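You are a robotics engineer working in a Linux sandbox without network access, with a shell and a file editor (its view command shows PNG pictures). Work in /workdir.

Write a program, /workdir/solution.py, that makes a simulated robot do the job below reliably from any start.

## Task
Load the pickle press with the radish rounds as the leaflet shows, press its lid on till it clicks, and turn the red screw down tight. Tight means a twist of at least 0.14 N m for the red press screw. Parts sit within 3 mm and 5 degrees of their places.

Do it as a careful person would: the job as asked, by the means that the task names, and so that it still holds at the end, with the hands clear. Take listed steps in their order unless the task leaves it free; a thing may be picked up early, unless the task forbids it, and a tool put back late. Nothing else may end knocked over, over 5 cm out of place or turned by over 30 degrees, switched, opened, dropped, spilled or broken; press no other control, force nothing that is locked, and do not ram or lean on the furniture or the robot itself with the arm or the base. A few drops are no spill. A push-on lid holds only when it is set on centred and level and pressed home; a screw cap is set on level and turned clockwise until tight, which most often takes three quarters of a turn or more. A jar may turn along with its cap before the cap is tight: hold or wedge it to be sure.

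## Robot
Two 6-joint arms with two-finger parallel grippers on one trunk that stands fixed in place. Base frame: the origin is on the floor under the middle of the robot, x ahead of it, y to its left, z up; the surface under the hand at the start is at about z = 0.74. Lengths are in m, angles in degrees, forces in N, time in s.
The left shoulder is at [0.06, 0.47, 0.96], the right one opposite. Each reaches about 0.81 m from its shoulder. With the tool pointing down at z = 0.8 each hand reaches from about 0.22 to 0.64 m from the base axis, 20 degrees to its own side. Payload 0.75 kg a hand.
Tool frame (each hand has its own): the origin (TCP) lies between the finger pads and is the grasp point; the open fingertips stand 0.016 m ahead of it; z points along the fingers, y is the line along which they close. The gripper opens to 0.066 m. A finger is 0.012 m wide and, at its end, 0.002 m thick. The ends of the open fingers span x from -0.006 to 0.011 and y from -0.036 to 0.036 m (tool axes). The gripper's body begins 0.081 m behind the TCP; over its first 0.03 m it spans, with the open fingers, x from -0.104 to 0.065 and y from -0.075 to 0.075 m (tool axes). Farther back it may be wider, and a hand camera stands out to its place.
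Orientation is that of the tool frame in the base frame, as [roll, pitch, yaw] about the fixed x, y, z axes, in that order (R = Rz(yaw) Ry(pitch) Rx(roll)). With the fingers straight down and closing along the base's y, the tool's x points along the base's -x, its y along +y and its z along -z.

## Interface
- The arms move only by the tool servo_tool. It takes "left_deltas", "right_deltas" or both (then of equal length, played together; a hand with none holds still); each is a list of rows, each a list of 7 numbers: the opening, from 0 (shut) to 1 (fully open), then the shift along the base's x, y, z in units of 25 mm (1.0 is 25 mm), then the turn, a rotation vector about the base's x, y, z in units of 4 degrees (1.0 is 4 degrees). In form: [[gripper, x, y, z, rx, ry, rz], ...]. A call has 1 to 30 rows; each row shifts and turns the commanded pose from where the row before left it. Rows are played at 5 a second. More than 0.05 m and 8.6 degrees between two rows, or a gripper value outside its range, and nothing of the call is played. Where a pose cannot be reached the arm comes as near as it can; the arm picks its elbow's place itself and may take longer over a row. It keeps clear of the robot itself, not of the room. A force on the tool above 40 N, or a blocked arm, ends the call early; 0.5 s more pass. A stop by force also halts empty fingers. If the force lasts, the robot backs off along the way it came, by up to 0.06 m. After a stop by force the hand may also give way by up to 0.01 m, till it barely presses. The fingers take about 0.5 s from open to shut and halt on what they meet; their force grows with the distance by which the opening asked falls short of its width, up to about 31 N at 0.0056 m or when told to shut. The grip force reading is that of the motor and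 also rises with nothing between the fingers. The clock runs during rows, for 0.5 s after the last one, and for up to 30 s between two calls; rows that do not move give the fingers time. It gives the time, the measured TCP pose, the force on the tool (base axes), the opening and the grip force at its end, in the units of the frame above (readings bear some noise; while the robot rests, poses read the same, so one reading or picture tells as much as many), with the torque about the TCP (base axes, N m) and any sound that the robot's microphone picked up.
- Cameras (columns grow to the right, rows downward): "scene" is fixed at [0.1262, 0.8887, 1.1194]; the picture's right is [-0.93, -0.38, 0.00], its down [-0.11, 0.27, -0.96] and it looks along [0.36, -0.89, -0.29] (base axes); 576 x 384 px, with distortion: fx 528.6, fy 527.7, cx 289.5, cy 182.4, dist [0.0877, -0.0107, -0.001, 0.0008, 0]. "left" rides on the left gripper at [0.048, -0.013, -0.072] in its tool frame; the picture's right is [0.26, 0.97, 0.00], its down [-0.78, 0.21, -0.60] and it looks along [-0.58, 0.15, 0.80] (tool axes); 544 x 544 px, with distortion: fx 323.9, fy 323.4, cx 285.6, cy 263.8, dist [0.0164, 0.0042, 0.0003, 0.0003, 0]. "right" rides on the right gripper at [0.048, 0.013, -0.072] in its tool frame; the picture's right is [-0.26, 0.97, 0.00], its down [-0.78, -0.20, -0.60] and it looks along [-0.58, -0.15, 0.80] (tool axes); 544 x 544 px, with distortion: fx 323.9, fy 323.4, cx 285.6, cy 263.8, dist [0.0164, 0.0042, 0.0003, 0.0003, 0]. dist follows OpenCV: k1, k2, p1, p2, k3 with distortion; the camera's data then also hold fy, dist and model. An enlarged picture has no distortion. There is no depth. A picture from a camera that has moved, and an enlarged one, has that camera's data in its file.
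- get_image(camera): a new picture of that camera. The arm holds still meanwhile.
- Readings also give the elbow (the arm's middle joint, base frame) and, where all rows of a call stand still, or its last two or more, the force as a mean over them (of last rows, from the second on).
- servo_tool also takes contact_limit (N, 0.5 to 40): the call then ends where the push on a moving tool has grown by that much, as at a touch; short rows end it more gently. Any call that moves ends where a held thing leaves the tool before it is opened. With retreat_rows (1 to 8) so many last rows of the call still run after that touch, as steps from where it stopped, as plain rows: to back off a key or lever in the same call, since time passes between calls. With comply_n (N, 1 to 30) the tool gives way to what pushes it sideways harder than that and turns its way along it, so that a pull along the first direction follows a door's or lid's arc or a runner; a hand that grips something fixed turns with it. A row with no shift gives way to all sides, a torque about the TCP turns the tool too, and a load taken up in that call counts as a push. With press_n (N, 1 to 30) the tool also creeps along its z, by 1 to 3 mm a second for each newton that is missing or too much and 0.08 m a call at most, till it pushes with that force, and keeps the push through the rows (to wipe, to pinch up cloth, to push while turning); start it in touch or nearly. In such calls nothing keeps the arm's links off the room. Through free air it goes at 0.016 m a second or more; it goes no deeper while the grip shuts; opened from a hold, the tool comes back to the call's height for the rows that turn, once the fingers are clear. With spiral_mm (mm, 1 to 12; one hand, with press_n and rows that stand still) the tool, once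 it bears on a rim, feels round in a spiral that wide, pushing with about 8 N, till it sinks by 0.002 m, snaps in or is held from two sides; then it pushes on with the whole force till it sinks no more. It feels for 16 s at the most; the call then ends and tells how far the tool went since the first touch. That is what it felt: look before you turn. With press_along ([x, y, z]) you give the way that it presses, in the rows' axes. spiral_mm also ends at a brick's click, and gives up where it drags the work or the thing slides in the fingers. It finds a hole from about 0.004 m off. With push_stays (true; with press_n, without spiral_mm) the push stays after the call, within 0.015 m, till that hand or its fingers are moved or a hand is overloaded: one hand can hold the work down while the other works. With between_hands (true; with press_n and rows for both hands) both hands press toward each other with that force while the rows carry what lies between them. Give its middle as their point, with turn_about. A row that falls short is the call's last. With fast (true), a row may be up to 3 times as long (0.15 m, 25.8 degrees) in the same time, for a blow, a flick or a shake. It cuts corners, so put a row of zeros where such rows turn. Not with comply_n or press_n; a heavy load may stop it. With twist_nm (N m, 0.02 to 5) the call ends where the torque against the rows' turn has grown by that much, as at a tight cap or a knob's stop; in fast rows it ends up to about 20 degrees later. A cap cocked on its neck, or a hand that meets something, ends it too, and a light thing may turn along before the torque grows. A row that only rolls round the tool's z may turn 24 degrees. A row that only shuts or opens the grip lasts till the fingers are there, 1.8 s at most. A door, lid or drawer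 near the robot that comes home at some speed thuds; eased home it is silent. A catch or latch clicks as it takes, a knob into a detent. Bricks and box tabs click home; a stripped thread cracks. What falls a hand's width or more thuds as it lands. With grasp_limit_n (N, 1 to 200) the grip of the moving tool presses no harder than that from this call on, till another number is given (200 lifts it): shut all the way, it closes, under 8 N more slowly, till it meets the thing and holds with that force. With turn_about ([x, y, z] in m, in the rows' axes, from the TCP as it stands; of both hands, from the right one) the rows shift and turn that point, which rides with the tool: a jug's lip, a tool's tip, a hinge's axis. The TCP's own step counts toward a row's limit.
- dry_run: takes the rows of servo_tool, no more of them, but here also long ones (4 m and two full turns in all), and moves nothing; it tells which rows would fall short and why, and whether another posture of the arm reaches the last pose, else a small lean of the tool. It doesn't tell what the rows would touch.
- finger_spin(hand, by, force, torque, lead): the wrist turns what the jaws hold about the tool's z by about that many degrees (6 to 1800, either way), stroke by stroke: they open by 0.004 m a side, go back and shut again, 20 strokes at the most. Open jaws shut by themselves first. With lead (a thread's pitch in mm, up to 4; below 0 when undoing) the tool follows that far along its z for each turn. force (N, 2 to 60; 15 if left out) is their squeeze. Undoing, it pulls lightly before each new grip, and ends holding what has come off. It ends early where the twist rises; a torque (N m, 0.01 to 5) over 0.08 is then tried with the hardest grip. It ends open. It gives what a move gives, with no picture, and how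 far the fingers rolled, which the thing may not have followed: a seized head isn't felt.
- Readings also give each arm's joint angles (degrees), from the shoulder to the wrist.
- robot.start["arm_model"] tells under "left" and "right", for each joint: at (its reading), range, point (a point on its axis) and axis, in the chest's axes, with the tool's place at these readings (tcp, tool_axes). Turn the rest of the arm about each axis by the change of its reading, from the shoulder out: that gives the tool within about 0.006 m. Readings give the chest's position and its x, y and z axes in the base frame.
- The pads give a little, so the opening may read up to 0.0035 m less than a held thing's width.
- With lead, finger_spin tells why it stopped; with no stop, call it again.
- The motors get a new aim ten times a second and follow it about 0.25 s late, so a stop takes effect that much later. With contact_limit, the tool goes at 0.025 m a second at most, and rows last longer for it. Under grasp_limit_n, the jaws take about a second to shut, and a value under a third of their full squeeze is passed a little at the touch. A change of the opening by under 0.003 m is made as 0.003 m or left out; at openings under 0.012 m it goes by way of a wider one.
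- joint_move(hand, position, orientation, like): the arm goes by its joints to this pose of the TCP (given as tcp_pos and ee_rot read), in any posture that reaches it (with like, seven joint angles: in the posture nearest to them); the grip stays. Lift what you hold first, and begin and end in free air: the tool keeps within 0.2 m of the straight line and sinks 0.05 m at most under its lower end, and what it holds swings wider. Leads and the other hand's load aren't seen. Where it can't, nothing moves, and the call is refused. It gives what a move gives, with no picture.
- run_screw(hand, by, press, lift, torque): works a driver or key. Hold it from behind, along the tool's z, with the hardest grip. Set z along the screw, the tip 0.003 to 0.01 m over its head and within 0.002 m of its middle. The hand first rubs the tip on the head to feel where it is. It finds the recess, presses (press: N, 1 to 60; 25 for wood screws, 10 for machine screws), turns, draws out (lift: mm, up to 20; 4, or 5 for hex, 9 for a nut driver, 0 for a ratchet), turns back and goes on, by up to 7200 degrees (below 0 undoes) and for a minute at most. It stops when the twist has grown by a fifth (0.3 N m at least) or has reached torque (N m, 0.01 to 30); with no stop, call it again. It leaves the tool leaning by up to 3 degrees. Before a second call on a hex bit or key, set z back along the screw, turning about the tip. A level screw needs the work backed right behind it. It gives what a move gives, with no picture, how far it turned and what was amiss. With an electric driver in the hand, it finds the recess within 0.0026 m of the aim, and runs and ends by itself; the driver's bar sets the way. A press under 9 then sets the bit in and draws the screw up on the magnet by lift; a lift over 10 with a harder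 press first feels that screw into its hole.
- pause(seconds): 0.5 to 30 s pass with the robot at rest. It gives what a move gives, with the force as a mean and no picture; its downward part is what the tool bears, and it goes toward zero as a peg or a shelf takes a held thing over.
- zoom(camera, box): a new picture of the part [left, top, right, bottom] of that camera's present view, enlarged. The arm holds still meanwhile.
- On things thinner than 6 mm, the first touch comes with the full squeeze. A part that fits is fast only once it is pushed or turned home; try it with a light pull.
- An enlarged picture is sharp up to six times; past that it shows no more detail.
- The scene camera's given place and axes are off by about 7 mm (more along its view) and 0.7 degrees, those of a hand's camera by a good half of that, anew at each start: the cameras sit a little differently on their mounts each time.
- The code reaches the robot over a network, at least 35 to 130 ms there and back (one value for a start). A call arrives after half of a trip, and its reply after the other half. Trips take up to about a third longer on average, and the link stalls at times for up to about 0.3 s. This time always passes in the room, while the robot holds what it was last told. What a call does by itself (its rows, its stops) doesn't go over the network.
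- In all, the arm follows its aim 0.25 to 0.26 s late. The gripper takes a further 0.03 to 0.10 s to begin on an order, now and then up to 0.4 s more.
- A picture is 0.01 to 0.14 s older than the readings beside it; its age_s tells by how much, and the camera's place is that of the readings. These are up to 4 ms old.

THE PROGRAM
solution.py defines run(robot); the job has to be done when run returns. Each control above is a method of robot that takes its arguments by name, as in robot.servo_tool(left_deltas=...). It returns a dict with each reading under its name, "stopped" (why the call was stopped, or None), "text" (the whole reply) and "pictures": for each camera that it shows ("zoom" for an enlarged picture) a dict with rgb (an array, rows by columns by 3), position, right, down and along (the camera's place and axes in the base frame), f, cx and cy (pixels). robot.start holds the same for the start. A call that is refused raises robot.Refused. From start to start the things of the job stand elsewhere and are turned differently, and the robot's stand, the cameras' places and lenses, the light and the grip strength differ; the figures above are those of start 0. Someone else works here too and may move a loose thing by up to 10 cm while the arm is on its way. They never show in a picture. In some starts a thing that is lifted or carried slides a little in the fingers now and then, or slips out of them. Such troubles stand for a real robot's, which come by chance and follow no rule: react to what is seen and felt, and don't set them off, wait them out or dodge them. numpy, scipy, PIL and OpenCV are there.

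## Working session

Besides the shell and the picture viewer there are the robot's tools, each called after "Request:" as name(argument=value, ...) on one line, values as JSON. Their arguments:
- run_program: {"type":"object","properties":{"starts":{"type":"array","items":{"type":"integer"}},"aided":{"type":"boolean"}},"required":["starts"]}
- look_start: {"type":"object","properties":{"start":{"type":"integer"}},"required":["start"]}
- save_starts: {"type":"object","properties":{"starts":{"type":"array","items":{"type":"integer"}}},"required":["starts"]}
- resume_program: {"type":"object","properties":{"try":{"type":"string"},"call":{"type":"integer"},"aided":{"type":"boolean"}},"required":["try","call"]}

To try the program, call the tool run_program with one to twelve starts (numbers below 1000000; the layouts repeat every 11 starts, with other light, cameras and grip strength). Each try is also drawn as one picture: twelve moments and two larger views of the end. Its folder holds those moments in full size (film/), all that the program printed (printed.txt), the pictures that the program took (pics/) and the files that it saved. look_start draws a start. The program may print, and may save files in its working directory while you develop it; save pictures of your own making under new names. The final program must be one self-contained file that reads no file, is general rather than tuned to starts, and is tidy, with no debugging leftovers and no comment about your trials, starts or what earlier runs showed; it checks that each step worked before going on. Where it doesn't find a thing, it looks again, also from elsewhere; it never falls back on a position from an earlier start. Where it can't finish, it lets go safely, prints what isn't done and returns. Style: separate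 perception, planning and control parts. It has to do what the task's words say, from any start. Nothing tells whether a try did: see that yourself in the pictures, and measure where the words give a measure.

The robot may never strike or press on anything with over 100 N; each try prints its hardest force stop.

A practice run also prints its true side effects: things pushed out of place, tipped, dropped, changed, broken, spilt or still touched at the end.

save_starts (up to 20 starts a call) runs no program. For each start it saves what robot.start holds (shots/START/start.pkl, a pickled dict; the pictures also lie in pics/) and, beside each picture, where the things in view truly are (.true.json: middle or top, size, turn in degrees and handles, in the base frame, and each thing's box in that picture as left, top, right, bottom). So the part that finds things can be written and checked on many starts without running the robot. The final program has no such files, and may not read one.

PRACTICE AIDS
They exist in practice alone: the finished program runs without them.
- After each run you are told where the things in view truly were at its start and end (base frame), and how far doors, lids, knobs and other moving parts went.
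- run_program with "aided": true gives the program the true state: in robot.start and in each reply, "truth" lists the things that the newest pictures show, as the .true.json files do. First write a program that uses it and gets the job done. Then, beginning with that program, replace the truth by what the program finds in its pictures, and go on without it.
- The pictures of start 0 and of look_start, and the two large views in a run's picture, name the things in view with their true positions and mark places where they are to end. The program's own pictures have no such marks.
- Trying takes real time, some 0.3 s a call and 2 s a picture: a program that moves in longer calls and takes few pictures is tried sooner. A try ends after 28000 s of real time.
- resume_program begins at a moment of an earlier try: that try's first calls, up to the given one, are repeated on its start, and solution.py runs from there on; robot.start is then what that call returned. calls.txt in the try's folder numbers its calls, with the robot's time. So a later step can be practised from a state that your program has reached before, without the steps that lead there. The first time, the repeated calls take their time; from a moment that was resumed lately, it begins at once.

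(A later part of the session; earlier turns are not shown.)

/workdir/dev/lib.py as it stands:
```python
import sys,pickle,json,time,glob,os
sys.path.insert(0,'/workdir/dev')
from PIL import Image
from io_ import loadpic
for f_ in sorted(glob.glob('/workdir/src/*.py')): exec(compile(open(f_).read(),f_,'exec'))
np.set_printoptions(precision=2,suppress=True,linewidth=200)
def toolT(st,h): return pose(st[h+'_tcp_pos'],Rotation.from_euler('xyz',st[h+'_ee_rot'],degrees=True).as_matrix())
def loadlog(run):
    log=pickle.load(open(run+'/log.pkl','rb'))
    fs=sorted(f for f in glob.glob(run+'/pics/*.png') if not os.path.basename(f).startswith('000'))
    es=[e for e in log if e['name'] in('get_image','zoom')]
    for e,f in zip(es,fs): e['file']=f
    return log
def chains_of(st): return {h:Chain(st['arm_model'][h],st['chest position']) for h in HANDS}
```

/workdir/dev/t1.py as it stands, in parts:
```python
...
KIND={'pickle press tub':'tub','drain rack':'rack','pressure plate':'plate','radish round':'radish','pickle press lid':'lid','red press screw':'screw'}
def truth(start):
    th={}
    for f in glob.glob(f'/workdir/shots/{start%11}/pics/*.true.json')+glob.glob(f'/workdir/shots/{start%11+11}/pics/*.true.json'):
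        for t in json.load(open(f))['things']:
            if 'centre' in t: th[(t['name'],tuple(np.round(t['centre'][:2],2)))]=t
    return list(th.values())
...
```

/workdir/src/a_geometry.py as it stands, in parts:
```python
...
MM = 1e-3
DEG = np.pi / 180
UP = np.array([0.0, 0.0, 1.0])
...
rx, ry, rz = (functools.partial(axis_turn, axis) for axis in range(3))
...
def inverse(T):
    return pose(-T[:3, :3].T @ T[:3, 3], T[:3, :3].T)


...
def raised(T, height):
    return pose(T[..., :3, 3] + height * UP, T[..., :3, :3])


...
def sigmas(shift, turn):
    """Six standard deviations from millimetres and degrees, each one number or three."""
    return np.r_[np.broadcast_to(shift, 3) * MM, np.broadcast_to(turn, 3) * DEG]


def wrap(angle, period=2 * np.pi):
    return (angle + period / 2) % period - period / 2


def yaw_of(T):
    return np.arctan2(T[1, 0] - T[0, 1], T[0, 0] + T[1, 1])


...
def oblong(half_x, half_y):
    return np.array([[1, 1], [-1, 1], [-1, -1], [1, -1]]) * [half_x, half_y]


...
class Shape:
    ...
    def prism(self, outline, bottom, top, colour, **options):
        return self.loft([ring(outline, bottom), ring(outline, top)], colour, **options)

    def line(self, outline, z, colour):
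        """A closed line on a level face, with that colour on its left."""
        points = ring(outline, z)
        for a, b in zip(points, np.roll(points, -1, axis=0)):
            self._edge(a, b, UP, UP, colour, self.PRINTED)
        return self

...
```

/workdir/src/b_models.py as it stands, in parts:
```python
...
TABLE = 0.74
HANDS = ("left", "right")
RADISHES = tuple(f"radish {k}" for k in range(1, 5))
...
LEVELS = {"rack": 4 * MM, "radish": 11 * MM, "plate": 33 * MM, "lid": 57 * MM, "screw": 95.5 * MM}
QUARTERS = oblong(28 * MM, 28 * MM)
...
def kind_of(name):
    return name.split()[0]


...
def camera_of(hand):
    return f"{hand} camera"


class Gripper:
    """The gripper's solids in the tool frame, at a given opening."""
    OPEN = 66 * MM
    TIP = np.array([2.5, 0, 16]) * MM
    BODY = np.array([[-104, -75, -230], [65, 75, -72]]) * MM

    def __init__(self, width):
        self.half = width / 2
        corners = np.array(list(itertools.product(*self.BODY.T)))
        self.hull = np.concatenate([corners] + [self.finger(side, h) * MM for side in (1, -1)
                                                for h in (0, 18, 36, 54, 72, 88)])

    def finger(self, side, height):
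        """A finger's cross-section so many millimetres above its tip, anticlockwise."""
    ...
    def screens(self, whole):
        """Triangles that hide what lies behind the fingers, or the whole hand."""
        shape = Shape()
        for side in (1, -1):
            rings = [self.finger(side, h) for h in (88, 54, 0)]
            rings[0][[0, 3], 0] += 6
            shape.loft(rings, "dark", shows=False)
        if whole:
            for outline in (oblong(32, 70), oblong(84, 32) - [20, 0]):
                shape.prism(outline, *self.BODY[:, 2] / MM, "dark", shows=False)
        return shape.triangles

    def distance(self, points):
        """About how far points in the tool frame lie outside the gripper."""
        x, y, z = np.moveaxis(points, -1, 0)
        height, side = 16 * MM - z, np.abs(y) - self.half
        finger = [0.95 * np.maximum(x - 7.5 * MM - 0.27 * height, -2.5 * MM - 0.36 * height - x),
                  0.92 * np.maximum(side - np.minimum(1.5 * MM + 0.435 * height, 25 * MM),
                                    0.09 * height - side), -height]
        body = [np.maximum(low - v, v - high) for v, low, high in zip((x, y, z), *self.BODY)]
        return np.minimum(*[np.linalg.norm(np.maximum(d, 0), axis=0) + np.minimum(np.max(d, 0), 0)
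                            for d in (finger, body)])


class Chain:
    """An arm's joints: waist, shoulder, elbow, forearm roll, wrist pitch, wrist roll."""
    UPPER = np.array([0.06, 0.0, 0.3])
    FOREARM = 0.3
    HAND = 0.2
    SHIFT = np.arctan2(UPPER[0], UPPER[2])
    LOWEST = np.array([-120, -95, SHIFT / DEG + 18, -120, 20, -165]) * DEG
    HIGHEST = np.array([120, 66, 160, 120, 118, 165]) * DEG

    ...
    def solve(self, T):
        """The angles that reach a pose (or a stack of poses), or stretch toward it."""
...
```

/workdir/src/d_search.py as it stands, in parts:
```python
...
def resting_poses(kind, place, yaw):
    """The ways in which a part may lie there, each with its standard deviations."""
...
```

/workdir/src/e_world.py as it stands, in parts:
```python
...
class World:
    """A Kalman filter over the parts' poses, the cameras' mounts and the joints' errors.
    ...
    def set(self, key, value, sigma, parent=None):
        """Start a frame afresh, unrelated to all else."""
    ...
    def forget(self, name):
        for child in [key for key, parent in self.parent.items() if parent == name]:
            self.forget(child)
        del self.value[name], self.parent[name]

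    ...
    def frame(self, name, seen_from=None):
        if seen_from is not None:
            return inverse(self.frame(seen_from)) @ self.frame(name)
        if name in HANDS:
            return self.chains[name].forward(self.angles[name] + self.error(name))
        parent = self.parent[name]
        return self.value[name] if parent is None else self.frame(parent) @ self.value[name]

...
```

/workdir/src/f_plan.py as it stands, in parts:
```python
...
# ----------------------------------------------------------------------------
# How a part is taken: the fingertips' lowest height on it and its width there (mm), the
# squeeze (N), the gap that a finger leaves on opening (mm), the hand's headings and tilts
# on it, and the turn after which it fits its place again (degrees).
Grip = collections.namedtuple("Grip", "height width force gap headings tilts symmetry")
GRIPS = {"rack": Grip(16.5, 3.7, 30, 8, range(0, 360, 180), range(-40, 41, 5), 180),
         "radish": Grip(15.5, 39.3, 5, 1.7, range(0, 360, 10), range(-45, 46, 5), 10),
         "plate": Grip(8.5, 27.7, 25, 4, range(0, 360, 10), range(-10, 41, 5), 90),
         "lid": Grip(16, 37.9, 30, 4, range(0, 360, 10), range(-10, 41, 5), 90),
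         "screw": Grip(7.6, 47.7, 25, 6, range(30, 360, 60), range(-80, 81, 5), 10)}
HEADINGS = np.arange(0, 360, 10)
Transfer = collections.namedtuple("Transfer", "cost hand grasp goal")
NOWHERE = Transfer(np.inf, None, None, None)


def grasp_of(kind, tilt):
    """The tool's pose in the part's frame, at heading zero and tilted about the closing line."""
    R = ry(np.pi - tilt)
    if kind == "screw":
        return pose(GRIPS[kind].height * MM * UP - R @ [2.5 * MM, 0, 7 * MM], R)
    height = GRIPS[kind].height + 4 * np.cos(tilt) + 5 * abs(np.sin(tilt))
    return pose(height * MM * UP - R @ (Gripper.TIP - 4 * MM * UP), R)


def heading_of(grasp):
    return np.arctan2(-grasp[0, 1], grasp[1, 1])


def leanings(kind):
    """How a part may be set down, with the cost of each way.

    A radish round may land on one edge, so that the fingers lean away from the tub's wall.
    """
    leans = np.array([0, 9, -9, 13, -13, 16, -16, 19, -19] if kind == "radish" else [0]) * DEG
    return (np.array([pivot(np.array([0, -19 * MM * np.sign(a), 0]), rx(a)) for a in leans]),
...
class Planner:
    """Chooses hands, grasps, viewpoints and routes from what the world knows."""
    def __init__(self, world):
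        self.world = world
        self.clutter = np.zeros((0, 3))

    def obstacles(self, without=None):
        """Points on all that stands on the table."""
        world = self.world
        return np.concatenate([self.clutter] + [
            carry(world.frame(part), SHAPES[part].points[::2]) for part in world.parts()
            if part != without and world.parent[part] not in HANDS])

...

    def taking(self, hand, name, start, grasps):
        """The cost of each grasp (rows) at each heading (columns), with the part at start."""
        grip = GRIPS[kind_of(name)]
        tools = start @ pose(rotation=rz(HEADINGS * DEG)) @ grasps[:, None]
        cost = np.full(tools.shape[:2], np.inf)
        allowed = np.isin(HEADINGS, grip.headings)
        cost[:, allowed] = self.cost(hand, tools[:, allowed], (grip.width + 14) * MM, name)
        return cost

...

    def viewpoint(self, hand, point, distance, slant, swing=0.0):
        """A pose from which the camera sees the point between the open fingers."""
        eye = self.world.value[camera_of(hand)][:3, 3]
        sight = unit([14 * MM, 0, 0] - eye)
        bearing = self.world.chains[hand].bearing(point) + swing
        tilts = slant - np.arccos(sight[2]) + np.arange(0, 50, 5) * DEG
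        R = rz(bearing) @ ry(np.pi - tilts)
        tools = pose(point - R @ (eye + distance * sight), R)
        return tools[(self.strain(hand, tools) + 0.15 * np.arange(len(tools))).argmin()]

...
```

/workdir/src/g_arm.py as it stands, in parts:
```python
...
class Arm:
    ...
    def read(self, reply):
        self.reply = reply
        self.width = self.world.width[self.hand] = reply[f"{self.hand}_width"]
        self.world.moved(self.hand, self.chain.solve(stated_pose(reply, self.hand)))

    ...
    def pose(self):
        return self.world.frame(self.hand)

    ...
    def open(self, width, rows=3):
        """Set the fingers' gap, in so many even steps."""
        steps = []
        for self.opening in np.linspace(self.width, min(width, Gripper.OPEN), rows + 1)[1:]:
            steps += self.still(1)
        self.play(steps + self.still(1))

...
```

View /workdir/tmp/m.png

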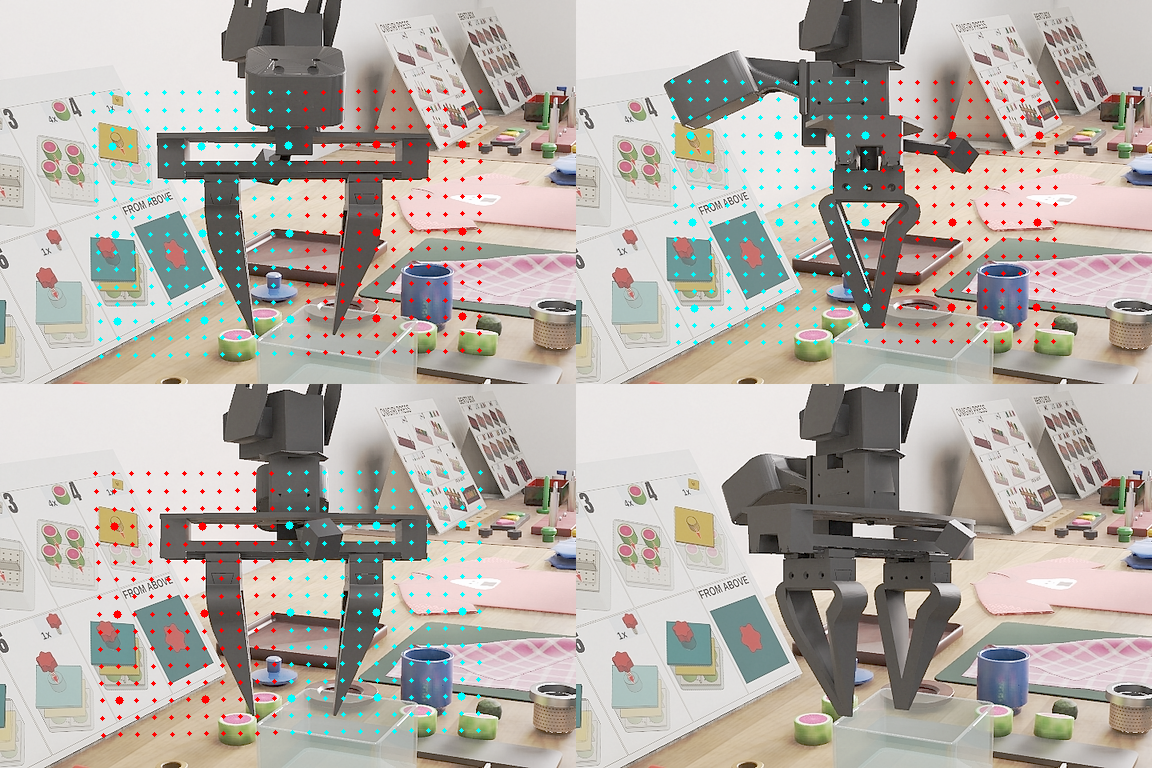

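```bash
cd /workdir && export OMP_NUM_THREADS=1; python3 - <<'E'
s=open('src/b_models.py').read()
s=s.replace('''    BODY = np.array([[-104, -75, -230], [65, 75, -72]]) * MM
''','''    # The corners of three boxes: the rail, the small camera, and the motor with the big camera.
    BODY = np.array([[[-28, -77, -110], [28, 77, -79]], [[0, -27, -100], [65, 27, -74]],
                     [[-115, -28, -230], [30, 28, -100]]]) * MM
''')
s=s.replace('''        corners = np.array(list(itertools.product(*self.BODY.T)))
        self.hull = np.concatenate([corners] + [self.finger(side, h) * MM for side in (1, -1)
                                                for h in (0, 18, 36, 54, 72, 88)])''','''        self.hull = np.concatenate(
            [list(itertools.product(*box.T)) for box in self.BODY]
            + [self.finger(side, h) * MM for side in (1, -1) for h in (0, 18, 36, 54, 74)])''')
s=s.replace('''        if whole:
            for outline in (oblong(32, 70), oblong(84, 32) - [20, 0]):
                shape.prism(outline, *self.BODY[:, 2] / MM, "dark", shows=False)
''','''        for low, high in self.BODY / MM if whole else ():
            shape.prism(oblong(*(high - low)[:2] / 2) + (high + low)[:2] / 2, low[2], high[2],
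                        "dark", shows=False)
''')
a=s.index("        height, side = 16 * MM - z"); b=s.index("class Chain:")
s=s[:a]+'''        height, side = np.minimum(16 * MM - z, 74 * MM), np.abs(y) - self.half
        finger = [0.95 * np.maximum(x - 7.5 * MM - 0.27 * height, -2.5 * MM - 0.36 * height - x),
                  0.92 * np.maximum(side - np.minimum(1.5 * MM + 0.435 * height, 25 * MM),
                                    0.09 * height - side), -height]
        boxes = [[np.maximum(low - v, v - high) for v, low, high in zip((x, y, z), *box)]
                 for box in self.BODY.astype(points.dtype)]
        return np.min([np.linalg.norm(np.maximum(d, 0), axis=0) + np.minimum(np.max(d, 0), 0)
                       for d in [finger] + boxes], 0)


'''+s[b:]
open('src/b_models.py','w').write(s)
E
python3 dev/t3.py | cut -c1-200
```

```text
0: rack 0.0l0 | 2.3l10 2.3l10 2.3l10 2.4l10 | 8.0l30 4.9l30 --- 4.7l30 | 2.6l15 2.6l15 3.2l15 3.1l20 | --- 4.0r30 --- --- | plate 0.0l0 | lid 0.0l0 | screw --- 5.6s
1: rack 0.0r0 | 3.3r25 2.2r5 2.2r5 2.9r10 | 3.0r25 2.2r5 2.2r0 2.8r10 | 2.9r25 2.2r5 2.2r0 2.8r10 | 2.9r25 2.2r5 2.2r0 2.8r10 | plate 0.4r15 | lid 0.9l20 | screw --- 8.8s
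2: rack 0.0r5 | 3.0l25 2.2r5 2.2r0 2.5r10 | 3.0r25 2.2r5 2.2r0 2.4r10 | 2.9r25 2.2r5 2.2r0 2.4r10 | 2.8r25 2.4r10 2.4r10 2.5r10 | plate 0.2r10 | lid 0.9l20 | screw 3.4r50 8.5s
3: rack 0.0l0 | 2.6l15 3.0l25 2.3r10 2.6l10 | 2.6l15 2.8r25 2.3r10 3.1l20 | 7.6l35 2.8r25 3.2r15 5.5l35 | 2.3l10 3.0l25 2.8l10 2.3l10 | plate 0.1l0 | lid 0.0l5 | screw --- 7.8s
4: rack 0.0r0 | 3.0r20 2.2r5 2.2r0 2.4r10 | 2.9r20 2.2r5 2.2r0 2.4r10 | 2.8r20 2.2r5 2.2r0 2.4r10 | 2.8r25 2.8r20 3.7r20 6.7r20 | plate 0.7r20 | lid 1.0l25 | screw 3.4r50 8.3s
5: rack 0.0r0 | 3.0r20 2.2r5 2.2r0 2.4r10 | 2.9r20 2.2r5 2.2r0 2.4r10 | 2.9r20 2.7r20 3.4r15 3.4r15 | 2.8r25 2.3r10 2.3r10 2.4r10 | plate 0.1r5 | lid 1.1l25 | screw --- 9.0s
6: rack 0.0r0 | 3.0r20 2.2r5 2.2r5 2.5r10 | 2.8r20 2.2r5 2.2r0 2.4r10 | 5.0r35 7.3r35 5.4r35 --- | 2.8r20 2.6r15 2.6r10 2.7r10 | plate 0.4r15 | lid 0.8l20 | screw --- 8.6s
7: rack 0.0r0 | 2.2r5 2.8r15 2.4r10 2.2r0 | 2.2r5 2.7r20 2.3r10 2.2r0 | 3.2r25 2.8r25 --- 3.8r25 | 2.2r5 2.6r20 2.3r10 2.2r0 | plate 0.1r5 | lid 1.7r30 | screw --- 8.0s
8: rack 0.0l5 | 2.2l5 3.0l25 2.5r10 2.3l5 | 4.8l30 3.2r25 2.5r10 5.3l30 | 2.7l20 3.0l25 6.7l20 3.5l20 | 7.9r20 3.2r25 2.8r10 --- | plate 0.1l5 | lid 0.0l5 | screw 3.5l55 5.4s
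9: rack 0.0l0 | 2.2l5 2.2l5 2.2l0 2.2l0 | 2.2l5 2.2l5 2.2l0 2.2l0 | 3.2l20 2.7l20 3.9l20 3.7l25 | 10.2l30 3.5l30 6.1l30 4.8l30 | plate 0.1l5 | lid 0.0l0 | screw --- 10.4s
10: rack 0.0l0 | 2.2l5 2.3l10 2.2l0 2.2l0 | 2.2l5 2.3l10 2.2l0 2.2l0 | 3.8l25 3.1l25 --- 4.2l25 | --- --- --- --- | plate 0.0l5 | lid 0.0l0 | screw --- 6.4s
```

```bash
cd /workdir && export OMP_NUM_THREADS=1
python3 - <<'E'
s=open('src/f_plan.py').read()
a=s.index("    def taking(self"); b=s.index("    def viewpoint(self")
s=s[:a]+'''    def taking(self, name, place):
        """The cost of gripping the part at that place: by hand, tilt and heading."""
        grip = GRIPS[kind_of(name)]
        allowed = np.isin(HEADINGS, grip.headings)
        tools = place @ pose(rotation=rz(HEADINGS[allowed] * DEG)) @ grasps_of(name)[:, None]
        cost = np.full((len(HANDS), len(grip.tilts), len(HEADINGS)), np.inf)
        cost[..., allowed] = [self.cost(hand, tools, (grip.width + 14) * MM, name)
                              for hand in HANDS]
        return cost

    def setting(self, hand, name, goal, grasps, headings):
        """The cost of setting it down at the goal, by grasp and heading, and the tool's poses."""
        grip, (leans, extra) = GRIPS[kind_of(name)], leanings(kind_of(name))
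        tools = goal @ pose(rotation=rz(headings))[:, None] @ leans @ grasps[:, None, None]
        cost = self.cost(hand, tools, (grip.width + 2 * grip.gap) * MM, name) + extra
        best = cost.argmin(-1)[..., None, None, None]
        return cost.min(-1), np.take_along_axis(tools, best, 2)[:, :, 0]

    def arriving(self, name, goal):
        """The cost of setting the part down at the goal: by hand, tilt and heading."""
        return np.array([self.setting(hand, name, goal, grasps_of(name), HEADINGS * DEG)[0]
                         for hand in HANDS])

    def stops(self, name):
        """The poses in which a part can be put down on the way: where others have been taken."""
        places = [place for place in self.vacant if np.linalg.norm(
            self.obstacles(name)[:, :2] - place, axis=1).min(initial=1) > 45 * MM]
        if kind_of(name) == "screw":
            return [T for place in places for T, _ in resting_poses("screw", place, 0.0)]
        return [pose([*place, TABLE], rz(yaw_of(self.world.frame("tub")))) for place in places]

    def transfer(self, name, taking, arriving):
        """The first leg of the part's best way to its goal, straight or by one stop."""
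        def leg(first, second, stop=None):
            period = GRIPS[kind_of(name)].symmetry // 10
            second = second.reshape(*second.shape[:2], -1, period).min(2)
            total = first + np.tile(second, len(HEADINGS) // period)
            hand, tilt, heading = np.unravel_index(total.argmin(), total.shape)
            grasp = pose(rotation=rz(HEADINGS[heading] * DEG)) @ grasps_of(name)[tilt]
            return Transfer(total.min(), HANDS[hand], grasp, stop)

        best = leg(taking, arriving)
        for stop in self.stops(name) if best.cost > STOP_COST else ():
            there = self.taking(name, stop)
            first = leg(taking, there, stop)
            cost = first.cost + leg(there, arriving).cost + STOP_COST
            if cost < best.cost:
                best = first._replace(cost=cost)
        return best

    def seat(self, hand, name, goal):
        """The part's pose at the goal that suits the way in which it really sits in the hand."""
        grasp = self.world.frame(hand, name)
        heading = heading_of(grasp)
        turns = np.arange(0, 360, GRIPS[kind_of(name)].symmetry) * DEG
        cost, tools = self.setting(hand, name, goal, (pose(rotation=rz(-heading)) @ grasp)[None],
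                                   heading + turns)
        return tools[0, cost.argmin()] @ inverse(grasp) if np.isfinite(cost.min()) else None

'''+s[b:]
s=s.replace('''Transfer = collections.namedtuple("Transfer", "cost hand grasp goal")
NOWHERE = Transfer(np.inf, None, None, None)
''','''STOP_COST = 2.5
Transfer = collections.namedtuple("Transfer", "cost hand grasp stop")
''')
s=s.replace('''def heading_of(grasp):''','''def grasps_of(name):
    return np.array([grasp_of(kind_of(name), tilt * DEG) for tilt in GRIPS[kind_of(name)].tilts])


def heading_of(grasp):''')
s=s.replace("        self.clutter = np.zeros((0, 3))\n","        self.clutter, self.vacant = np.zeros((0, 3)), []\n")
s=s.replace("range(-80, 81, 5), 10)}","range(-80, 81, 5), 60)}")
open('src/f_plan.py','w').write(s)
E
cat > dev/t3.py <<'E'
exec(open('/workdir/dev/t1.py').read().split("if __name__")[0])
st=loadlog('runs/006_start0')[0]
def world_of(L):
    w=World(chains_of(st)); k=0
    for h in HANDS: w.width[h]=.066; w.set(camera_of(h),pose([.048,0,-.072]),sigmas(1,1),h)
    seen=set()
    for t in truth(L):
        kind=KIND.get(t['name'])
        if not kind or any(np.linalg.norm(np.array(t['centre'])-c)<.015 for c in seen): continue
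        seen.add(tuple(t['centre'])); n=kind
        if kind=='radish': n=RADISHES[k]; k+=1
        R=rz(t['yaw']*DEG)@(rx(np.pi/2) if kind=='screw' else np.eye(3))
        w.set(n,pose(t['centre'],R)@pose([0,0,-{'tub':33,'rack':12.5,'plate':11,'lid':17,'radish':11,'screw':-12.6}[kind]*MM]),sigmas(1,1))
    return w
if __name__=='__main__':
  for L in range(11):
    w=world_of(L); pl=Planner(w); tub=w.frame('tub'); line=f'{L}: '; t0=time.time()
    def d(t): return f'{t.cost:.1f}{t.hand[0]}{np.arccos(-t.grasp[2,2])/DEG:.0f}{"*"*(t.stop is not None)}'
    def tr(n,g): return d(pl.transfer(n,pl.taking(n,w.frame(n)),pl.arriving(n,g)))
    turn=yaw_of(w.frame('rack','tub')); g=tub@pose(LEVELS['rack']*UP,rz(turn-wrap(turn,np.pi/2)))
    line+='rack '+tr('rack',g); pl.vacant.append(w.frame('rack')[:2,3]); w.value['rack']=g
    for n,q in zip(RADISHES,QUARTERS[[0,2,1,3]]):
        g=tub@pose([*q,LEVELS['radish']+.005]); line+=' | '+tr(n,g); w.value[n]=raised(g,-.005)
    for n in ('plate','lid','screw'):
        g=tub@pose(LEVELS[n]*UP+(.01*UP if n=='screw' else 0)); line+=f' | {n} '+tr(n,g); pl.vacant.append(w.frame(n)[:2,3]); w.value[n]=g
    print(line,'%.1fs'%(time.time()-t0))
E
python3 dev/t3.py
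```

```text
0: rack 0.0l0 | 2.3l10 | 7.5l30* | 3.0l15 | 6.1r25* | plate 0.0l0 | lid 0.0l0 | screw infl80 6.1s
1: rack 0.0r0 | 3.3r25 | 2.2r0 | 2.7r5 | 2.8r10 | plate 0.4r15 | lid 0.9l20 | screw infl80 6.2s
2: rack 0.0r5 | 3.0l25 | 2.2r0 | 2.7r5 | 2.8r10 | plate 0.2r10 | lid 0.9l20 | screw 3.4r50 5.3s
3: rack 0.0l0 | 2.6l15 | 2.3r10 | 3.7r30 | 2.7l10 | plate 0.1l0 | lid 0.0l5 | screw infl80 5.0s
4: rack 0.0r0 | 3.0r20 | 2.2r0 | 2.7r5 | 5.9r20* | plate 0.7r20 | lid 1.0l25 | screw 3.4r50 5.1s
5: rack 0.0r0 | 3.0r20 | 2.2r0 | 3.1r15 | 2.7r10 | plate 0.1r5 | lid 1.1l25 | screw infl80 6.5s
6: rack 0.0r0 | 3.0r20 | 2.2r0 | 7.3r35 | 3.0r10 | plate 0.4r15 | lid 0.8l20 | screw 11.5r80* 6.4s
7: rack 0.0r0 | 2.2r5 | 2.3r10 | 3.7r30 | 2.5r0 | plate 0.1r5 | lid 1.7r30 | screw infl80 4.7s
8: rack 0.0l5 | 2.2l5 | 2.5r10 | 3.9l30 | 5.4r15* | plate 0.1l5 | lid 0.0l5 | screw 3.5l55 4.3s
9: rack 0.0l0 | 2.2l5 | 2.2l0 | 3.4l20 | 5.0l30 | plate 0.1l5 | lid 0.0l0 | screw infl80 8.0s
10: rack 0.0l0 | 2.2l5 | 2.2l0 | 3.7l30 | 5.7r20* | plate 0.0l5 | lid 0.0l0 | screw infl80 5.4s
```

```bash
cd /workdir && export OMP_NUM_THREADS=1; python3 - <<'E'
s=open('src/f_plan.py').read()
s=s.replace("range(30, 360, 60), range(-80, 81, 5), 60)}","range(0, 360, 10), range(-130, 131, 10), 60)}")
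open('src/f_plan.py','w').write(s)
E
cat > tmp/a.py <<'E'
exec(open('/workdir/dev/t3.py').read().split("if __name__=='__main__':\n  for L")[0])
for L in range(11):
    w=world_of(L); pl=Planner(w); tub=w.frame('tub'); t0=time.time()
    for n in ('rack','plate','lid'): pl.vacant.append(w.frame(n)[:2,3]); w.value[n]=tub@pose(LEVELS[n]*UP)
    for n in RADISHES: w.forget(n)
    n='screw'; g=tub@pose((LEVELS[n]+.01)*UP); arr=pl.arriving(n,g); s=f'{L}: '
    for k in range(2):
        t=pl.transfer(n,pl.taking(n,w.frame(n)),arr); T=w.frame(n)@t.grasp
        s+=f'{t.cost:.1f}{t.hand[0]} tilt {np.arccos(-t.grasp[2,2])/DEG:.0f} head {heading_of(t.grasp)/DEG:.0f} vert {np.arccos(-T[2,2])/DEG:.0f} incl {np.arcsin(T[2,1])/DEG:.0f} q {np.round(w.chains[t.hand].solve(T)/DEG)} | '
        if t.stop is None: break
        w.value[n]=t.stop; s+=f'{t.stop[:2,3]} '
    print(s,'%.1fs'%(time.time()-t0))
E
python3 tmp/a.py
```

```text
0: 6.3l tilt 100 head -90 vert 10 incl -0 q [-24.  59.  49.   3.  62. -19.] | [0.45 0.26] 3.6l tilt 50 head -90 vert 40 incl -0 q [-15.  55.  68. -27.  88. -37.] |  2.7s
1: 11.0r tilt 90 head 110 vert 20 incl -20 q [ 33.  66.  38.  -1.  56. -87.] | [ 0.3  -0.04] 3.4l tilt 50 head -90 vert 40 incl -0 q [-79.  52.  74.  49.  57.  72.] |  2.0s
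2: 3.4r tilt 50 head 90 vert 40 incl 0 q [ 25.  57.  63.  46.  38. -75.] |  1.1s
3: 8.9l tilt 50 head -110 vert 44 incl -20 q [-26.  66.  48. -45.  39. -83.] |  1.2s
4: 3.4r tilt 50 head 90 vert 40 incl 0 q [ 36.  52.  73. -52.  41.  91.] |  1.1s
5: infl tilt 130 head -0 vert 90 incl 90 q [-53.  87.  21.  59. 147. -35.] |  1.2s
6: 4.9r tilt 50 head -100 vert 41 incl -10 q [ 56.  32. 116. -83.  33. -36.] |  1.4s
7: 3.8r tilt 50 head 100 vert 41 incl -10 q [ 19.  65.  46.  44.  52. -94.] |  1.1s
8: 3.6l tilt 50 head 90 vert 40 incl 0 q [-28.  59.  59. -35.  30.  52.] |  1.1s
9: 9.2r tilt 130 head -90 vert 40 incl -0 q [ 44.  63.  49.  31.  35. -47.] | [0.3  0.17] 4.0l tilt 50 head -80 vert 41 incl 10 q [-30.  29. 128. -80.  39. -52.] |  2.4s
10: 6.3l tilt 100 head -90 vert 10 incl -0 q [-20.  55.  58.  -2.  57.  12.] | [0.45 0.24] 3.6l tilt 50 head -90 vert 40 incl -0 q [-17.  55.  67. -28.  88. -38.] |  2.4s
```

```bash
cd /workdir && export OMP_NUM_THREADS=1; python3 - <<'E'
s=open('src/f_plan.py').read()
a=s.index("# How a part is taken"); b=s.index("def heading_of(grasp):")
s=s[:a]+'''# How a part is taken: the fingertips' lowest height on it and its width there (mm), the
# squeeze (N), the gap that a finger leaves on opening (mm), the hand's tilts on it, and the
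# turn after which it fits its place again (degrees).
Grip = collections.namedtuple("Grip", "kind height width force gap tilts symmetry")
GRIPS = {grip.kind: grip for grip in (
    Grip("rack", 16.5, 3.7, 30, 8, range(-40, 41, 5), 180),
    Grip("radish", 15.5, 39.3, 5, 1.7, range(-45, 46, 5), 10),
    Grip("plate", 8.5, 27.7, 25, 4, range(-10, 41, 5), 90),
    Grip("lid", 16, 37.9, 30, 4, range(-10, 41, 5), 90),
    Grip("screw", 7.6, 47.7, 25, 6, range(-70, 71, 5), 60),
    Grip("shank", -21, 14, 25, 5, (*range(-110, -69, 5), *range(70, 111, 5)), 10))}
HEADINGS = np.arange(0, 360, 10)
STOP_COST = 2.5
Transfer = collections.namedtuple("Transfer", "cost hand grip grasp stop")


def grasps_of(grip):
    """The tool's poses in the part's frame, at heading zero and tilted about the closing line."""
    tilts = np.array(grip.tilts) * DEG
    R = ry(np.pi - tilts)
    if grip.kind in ("screw", "shank"):
        return pose(grip.height * MM * UP - R @ (Gripper.TIP - 8 * MM * UP), R)
    heights = grip.height + 4 * np.cos(tilts) + 5 * np.abs(np.sin(tilts))
    return pose(heights[:, None] * MM * UP - R @ (Gripper.TIP - 4 * MM * UP), R)


def headings_of(grip):
    """Which headings close the fingers on the rack's tall rib, or on the knob's lobes."""
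    period, first = {"rack": (180, 0), "screw": (60, 30)}.get(grip.kind, (10, 0))
    return HEADINGS % period == first


'''+s[b:]
a=s.index("    def taking(self"); b=s.index("    def viewpoint(self")
s=s[:a]+'''    def taking(self, name, grip, place):
        """The cost of gripping the part at that place: by hand, tilt and heading."""
        allowed = headings_of(grip)
        tools = place @ pose(rotation=rz(HEADINGS[allowed] * DEG)) @ grasps_of(grip)[:, None]
        cost = np.full((len(HANDS), len(grip.tilts), len(HEADINGS)), np.inf)
        cost[..., allowed] = [self.cost(hand, tools, (grip.width + 14) * MM, name)
                              for hand in HANDS]
        return cost

    def setting(self, hand, name, grip, goal, grasps, headings):
        """The cost of setting it down at the goal, by grasp and heading, and the tool's poses."""
        leans, extra = leanings(grip.kind)
        tools = goal @ pose(rotation=rz(headings))[:, None] @ leans @ grasps[:, None, None]
        cost = self.cost(hand, tools, (grip.width + 2 * grip.gap) * MM, name) + extra
        best = cost.argmin(-1)[..., None, None, None]
        return cost.min(-1), np.take_along_axis(tools, best, 2)[:, :, 0]

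    def arriving(self, name, goal):
        """The cost of setting the part down at its goal: by hand, tilt and heading."""
        grip = GRIPS[kind_of(name)]
        return np.array([self.setting(hand, name, grip, goal, grasps_of(grip), HEADINGS * DEG)[0]
                         for hand in HANDS])

    def stops(self, name):
        """The poses in which a part can be put down on the way: where others have been taken."""
        places = [place for place in self.vacant if np.linalg.norm(
            self.obstacles(name)[:, :2] - place, axis=1).min(initial=1) > 45 * MM]
        if name == "screw":
            return [T for place in places for T, _ in resting_poses(name, place, 0.0)]
        return [pose([*place, TABLE], rz(yaw_of(self.world.frame("tub")))) for place in places]

    def transfer(self, name, arriving):
        """The first leg of the part's best way to its goal, straight or by one stop."""
        def leg(grip, first, second, stop=None):
            period = grip.symmetry // 10
            second = second.reshape(*second.shape[:2], -1, period).min(2)
            total = first + np.tile(second, len(HEADINGS) // period)
            hand, tilt, heading = np.unravel_index(total.argmin(), total.shape)
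            grasp = pose(rotation=rz(HEADINGS[heading] * DEG)) @ grasps_of(grip)[tilt]
            return Transfer(total.min(), HANDS[hand], grip, grasp, stop)

        place, last = self.world.frame(name), GRIPS[kind_of(name)]
        best = leg(last, self.taking(name, last, place), arriving)
        if best.cost > STOP_COST:
            grip = GRIPS["shank"] if name == "screw" else last
            taking = self.taking(name, grip, place)
            for stop in self.stops(name):
                rest = STOP_COST + leg(last, self.taking(name, last, stop), arriving).cost
                if rest < best.cost:
                    first = leg(grip, taking, self.taking(name, grip, stop), stop)
                    best = min(best, first._replace(cost=first.cost + rest), key=lambda t: t.cost)
        return best

    def seat(self, hand, name, grip, goal):
        """The part's pose at the goal that suits the way in which it really sits in the hand."""
        grasp = self.world.frame(hand, name)
        heading = heading_of(grasp)
        cost, tools = self.setting(hand, name, grip, goal,
                                   (pose(rotation=rz(-heading)) @ grasp)[None],
                                   heading + np.arange(0, 360, grip.symmetry) * DEG)
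        return tools[0, cost.argmin()] @ inverse(grasp) if np.isfinite(cost.min()) else None

'''+s[b:]
open('src/f_plan.py','w').write(s)
E
sed -i "s/pl.transfer(n,pl.taking(n,w.frame(n)),/pl.transfer(n,/" tmp/a.py dev/t3.py; cp tmp/a.py dev/t4.py; python3 tmp/a.py
```

```text
0: 6.0l tilt 90 head -90 vert 0 incl -0 q [-23.  61.  45.  -0.  74. -17.] | [0.31 0.1 ] 3.4l tilt 45 head -90 vert 45 incl -0 q [-71.  57.  67.  32.  90.  39.] |  0.9s
1: 6.7r tilt 90 head 120 vert 30 incl -30 q [ 36.  58.  57.  -5.  35. -81.] | [ 0.3  -0.04] 3.3l tilt 45 head -90 vert 45 incl -0 q [-81.  53.  74.  55.  59.  67.] |  0.8s
2: 3.4r tilt 50 head 90 vert 40 incl 0 q [ 25.  57.  63.  46.  38. -75.] |  0.3s
3: infl tilt 70 head -0 vert 90 incl 90 q [-41.  73.  68. 150.  54. -72.] |  1.1s
4: 3.4r tilt 50 head 90 vert 40 incl 0 q [ 36.  52.  73. -52.  41.  91.] |  0.3s
5: 11.3r tilt 105 head 50 vert 42 incl 40 q [31. 64. 50. 46. 46. 30.] | [ 0.32 -0.06] 3.4l tilt 50 head -90 vert 40 incl -0 q [-78.  56.  65.  47.  59.  77.] |  1.0s
6: 5.8r tilt 90 head 90 vert 0 incl 0 q [39. 39. 87. -0. 54. 50.] | [ 0.3  -0.04] 3.3l tilt 45 head -90 vert 45 incl -0 q [-81.  53.  74.  55.  59.  67.] |  0.8s
7: 13.0r tilt 70 head 110 vert 28 incl -20 q [ 28.  65.  42.   9.  46. -66.] | [0.38 0.05] 3.4l tilt 45 head -90 vert 45 incl -0 q [-70.  56.  68.  47.  73.  59.] |  0.9s
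8: 3.5l tilt 55 head 90 vert 35 incl 0 q [-29.  61.  53. -25.  37.  42.] |  0.2s
9: 6.3l tilt 80 head 80 vert 14 incl 10 q [-44.  61.  45.  -6.  61.  68.] | [0.45 0.29] 3.6l tilt 45 head -90 vert 45 incl -0 q [ -4.  37. 111. -64.  52. -43.] |  0.8s
10: 5.9l tilt 90 head -90 vert 0 incl -0 q [-20.  57.  54.  -0.  69.  11.] | [0.31 0.11] 3.4l tilt 45 head -90 vert 45 incl -0 q [-71.  55.  71.  32.  88.  38.] |  0.6s
```

```bash
cd /workdir && ls -la src dev runs && wc -l src/*
```

```text
dev:
total 132
drwxr-xr-x 2 agent agent 4096 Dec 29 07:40 .
drwxr-xr-x 9 agent agent 4096 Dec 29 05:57 ..
-rw-r--r-- 1 agent agent 3098 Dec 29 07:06 arm1.py
-rw-r--r-- 1 agent agent  924 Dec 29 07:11 arm2.py
-rw-r--r-- 1 agent agent  233 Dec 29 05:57 base.py
-rw-r--r-- 1 agent agent 3934 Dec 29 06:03 cal1.py
-rw-r--r-- 1 agent agent 4203 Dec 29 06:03 cal2.py
-rw-r--r-- 1 agent agent 2342 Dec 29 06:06 cal3.py
-rw-r--r-- 1 agent agent 1326 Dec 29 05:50 e1.py
-rw-r--r-- 1 agent agent 1206 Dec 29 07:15 e10.py
-rw-r--r-- 1 agent agent  829 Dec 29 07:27 e11.py
-rw-r--r-- 1 agent agent 1690 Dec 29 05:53 e2.py
-rw-r--r-- 1 agent agent 1963 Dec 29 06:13 e3.py
-rw-r--r-- 1 agent agent 1763 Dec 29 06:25 e4.py
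-rw-r--r-- 1 agent agent 1237 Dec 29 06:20 e5.py
-rw-r--r-- 1 agent agent 1894 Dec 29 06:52 e6.py
-rw-r--r-- 1 agent agent 2228 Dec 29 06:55 e7.py
-rw-r--r-- 1 agent agent 1686 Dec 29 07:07 e8.py
-rw-r--r-- 1 agent agent  901 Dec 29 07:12 e9.py
-rw-r--r-- 1 agent agent 2714 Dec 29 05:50 explib.py
-rw-r--r-- 1 agent agent  589 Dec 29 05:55 io_.py
-rw-r--r-- 1 agent agent  403 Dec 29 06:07 kin.py
-rw-r--r-- 1 agent agent  754 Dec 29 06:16 lib.py
-rw-r--r-- 1 agent agent 3428 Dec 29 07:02 logged.py
-rw-r--r-- 1 agent agent  651 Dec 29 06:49 mk.py
-rw-r--r-- 1 agent agent  933 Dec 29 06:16 plot.py
-rw-r--r-- 1 agent agent 2874 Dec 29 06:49 replay.py
-rw-r--r-- 1 agent agent 2399 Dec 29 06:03 shapes0.py
-rw-r--r-- 1 agent agent 1290 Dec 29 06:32 t1.py
-rw-r--r-- 1 agent agent 3790 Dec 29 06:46 t2.py
-rw-r--r-- 1 agent agent 1575 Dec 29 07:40 t3.py
-rw-r--r-- 1 agent agent  818 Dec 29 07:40 t4.py

runs:
total 128
drwxr-xr-x 32 agent agent 4096 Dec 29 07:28 .
drwxr-xr-x  9 agent agent 4096 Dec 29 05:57 ..
drwxr-xr-x  4 agent agent 4096 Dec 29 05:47 002_start0
drwxr-xr-x  3 agent agent 4096 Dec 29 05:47 003_start7
drwxr-xr-x  4 agent agent 4096 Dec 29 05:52 004_start0
drwxr-xr-x  4 agent agent 4096 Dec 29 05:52 004_start11
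drwxr-xr-x  4 agent agent 4096 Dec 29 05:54 005_start0
drwxr-xr-x  4 agent agent 4096 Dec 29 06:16 006_start0
drwxr-xr-x  4 agent agent 4096 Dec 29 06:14 006_start100
drwxr-xr-x  4 agent agent 4096 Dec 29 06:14 006_start101
drwxr-xr-x  4 agent agent 4096 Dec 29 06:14 006_start102
drwxr-xr-x  4 agent agent 4096 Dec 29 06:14 006_start103
drwxr-xr-x  4 agent agent 4096 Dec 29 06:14 006_start104
drwxr-xr-x  4 agent agent 4096 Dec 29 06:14 006_start105
drwxr-xr-x  4 agent agent 4096 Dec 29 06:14 006_start106
drwxr-xr-x  4 agent agent 4096 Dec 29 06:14 006_start107
drwxr-xr-x  4 agent agent 4096 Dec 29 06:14 006_start108
drwxr-xr-x  4 agent agent 4096 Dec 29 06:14 006_start109
drwxr-xr-x  4 agent agent 4096 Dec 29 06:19 007_start0
drwxr-xr-x  4 agent agent 4096 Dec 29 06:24 008_start103
drwxr-xr-x  4 agent agent 4096 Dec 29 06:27 009_start0
drwxr-xr-x  4 agent agent 4096 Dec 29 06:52 010_start0
drwxr-xr-x  4 agent agent 4096 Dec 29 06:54 011_start0
drwxr-xr-x  4 agent agent 4096 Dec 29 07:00 012_start0
drwxr-xr-x  4 agent agent 4096 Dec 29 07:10 013_start0
drwxr-xr-x  4 agent agent 4096 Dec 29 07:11 013_start103
drwxr-xr-x  4 agent agent 4096 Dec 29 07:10 013_start107
drwxr-xr-x  3 agent agent 4096 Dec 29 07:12 014_start0
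drwxr-xr-x  4 agent agent 4096 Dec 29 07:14 015_start0
drwxr-xr-x  4 agent agent 4096 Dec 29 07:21 016_start0
drwxr-xr-x  4 agent agent 4096 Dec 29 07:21 016_start103
drwxr-xr-x  4 agent agent 4096 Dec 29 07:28 017_start0

src:
total 100
drwxr-xr-x 2 agent agent  4096 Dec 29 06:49 .
drwxr-xr-x 9 agent agent  4096 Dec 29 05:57 ..
-rw-r--r-- 1 agent agent   892 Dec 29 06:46 0_head.py
-rw-r--r-- 1 agent agent  5995 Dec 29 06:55 a_geometry.py
-rw-r--r-- 1 agent agent  8335 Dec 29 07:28 b_models.py
-rw-r--r-- 1 agent agent 13021 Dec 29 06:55 c_vision.py
-rw-r--r-- 1 agent agent  3801 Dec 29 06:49 d_search.py
-rw-r--r-- 1 agent agent  5704 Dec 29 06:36 e_world.py
-rw-r--r-- 1 agent agent  6152 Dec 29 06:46 ee_eyes.py
-rw-r--r-- 1 agent agent 12361 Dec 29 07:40 f_plan.py
-rw-r--r-- 1 agent agent  6983 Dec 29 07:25 g_arm.py
-rw-r--r-- 1 agent agent  6037 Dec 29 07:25 h_job.py
   25 src/0_head.py
  171 src/a_geometry.py
  177 src/b_models.py
  234 src/c_vision.py
   69 src/d_search.py
  121 src/e_world.py
  127 src/ee_eyes.py
  233 src/f_plan.py
  144 src/g_arm.py
  135 src/h_job.py
 1436 total
```

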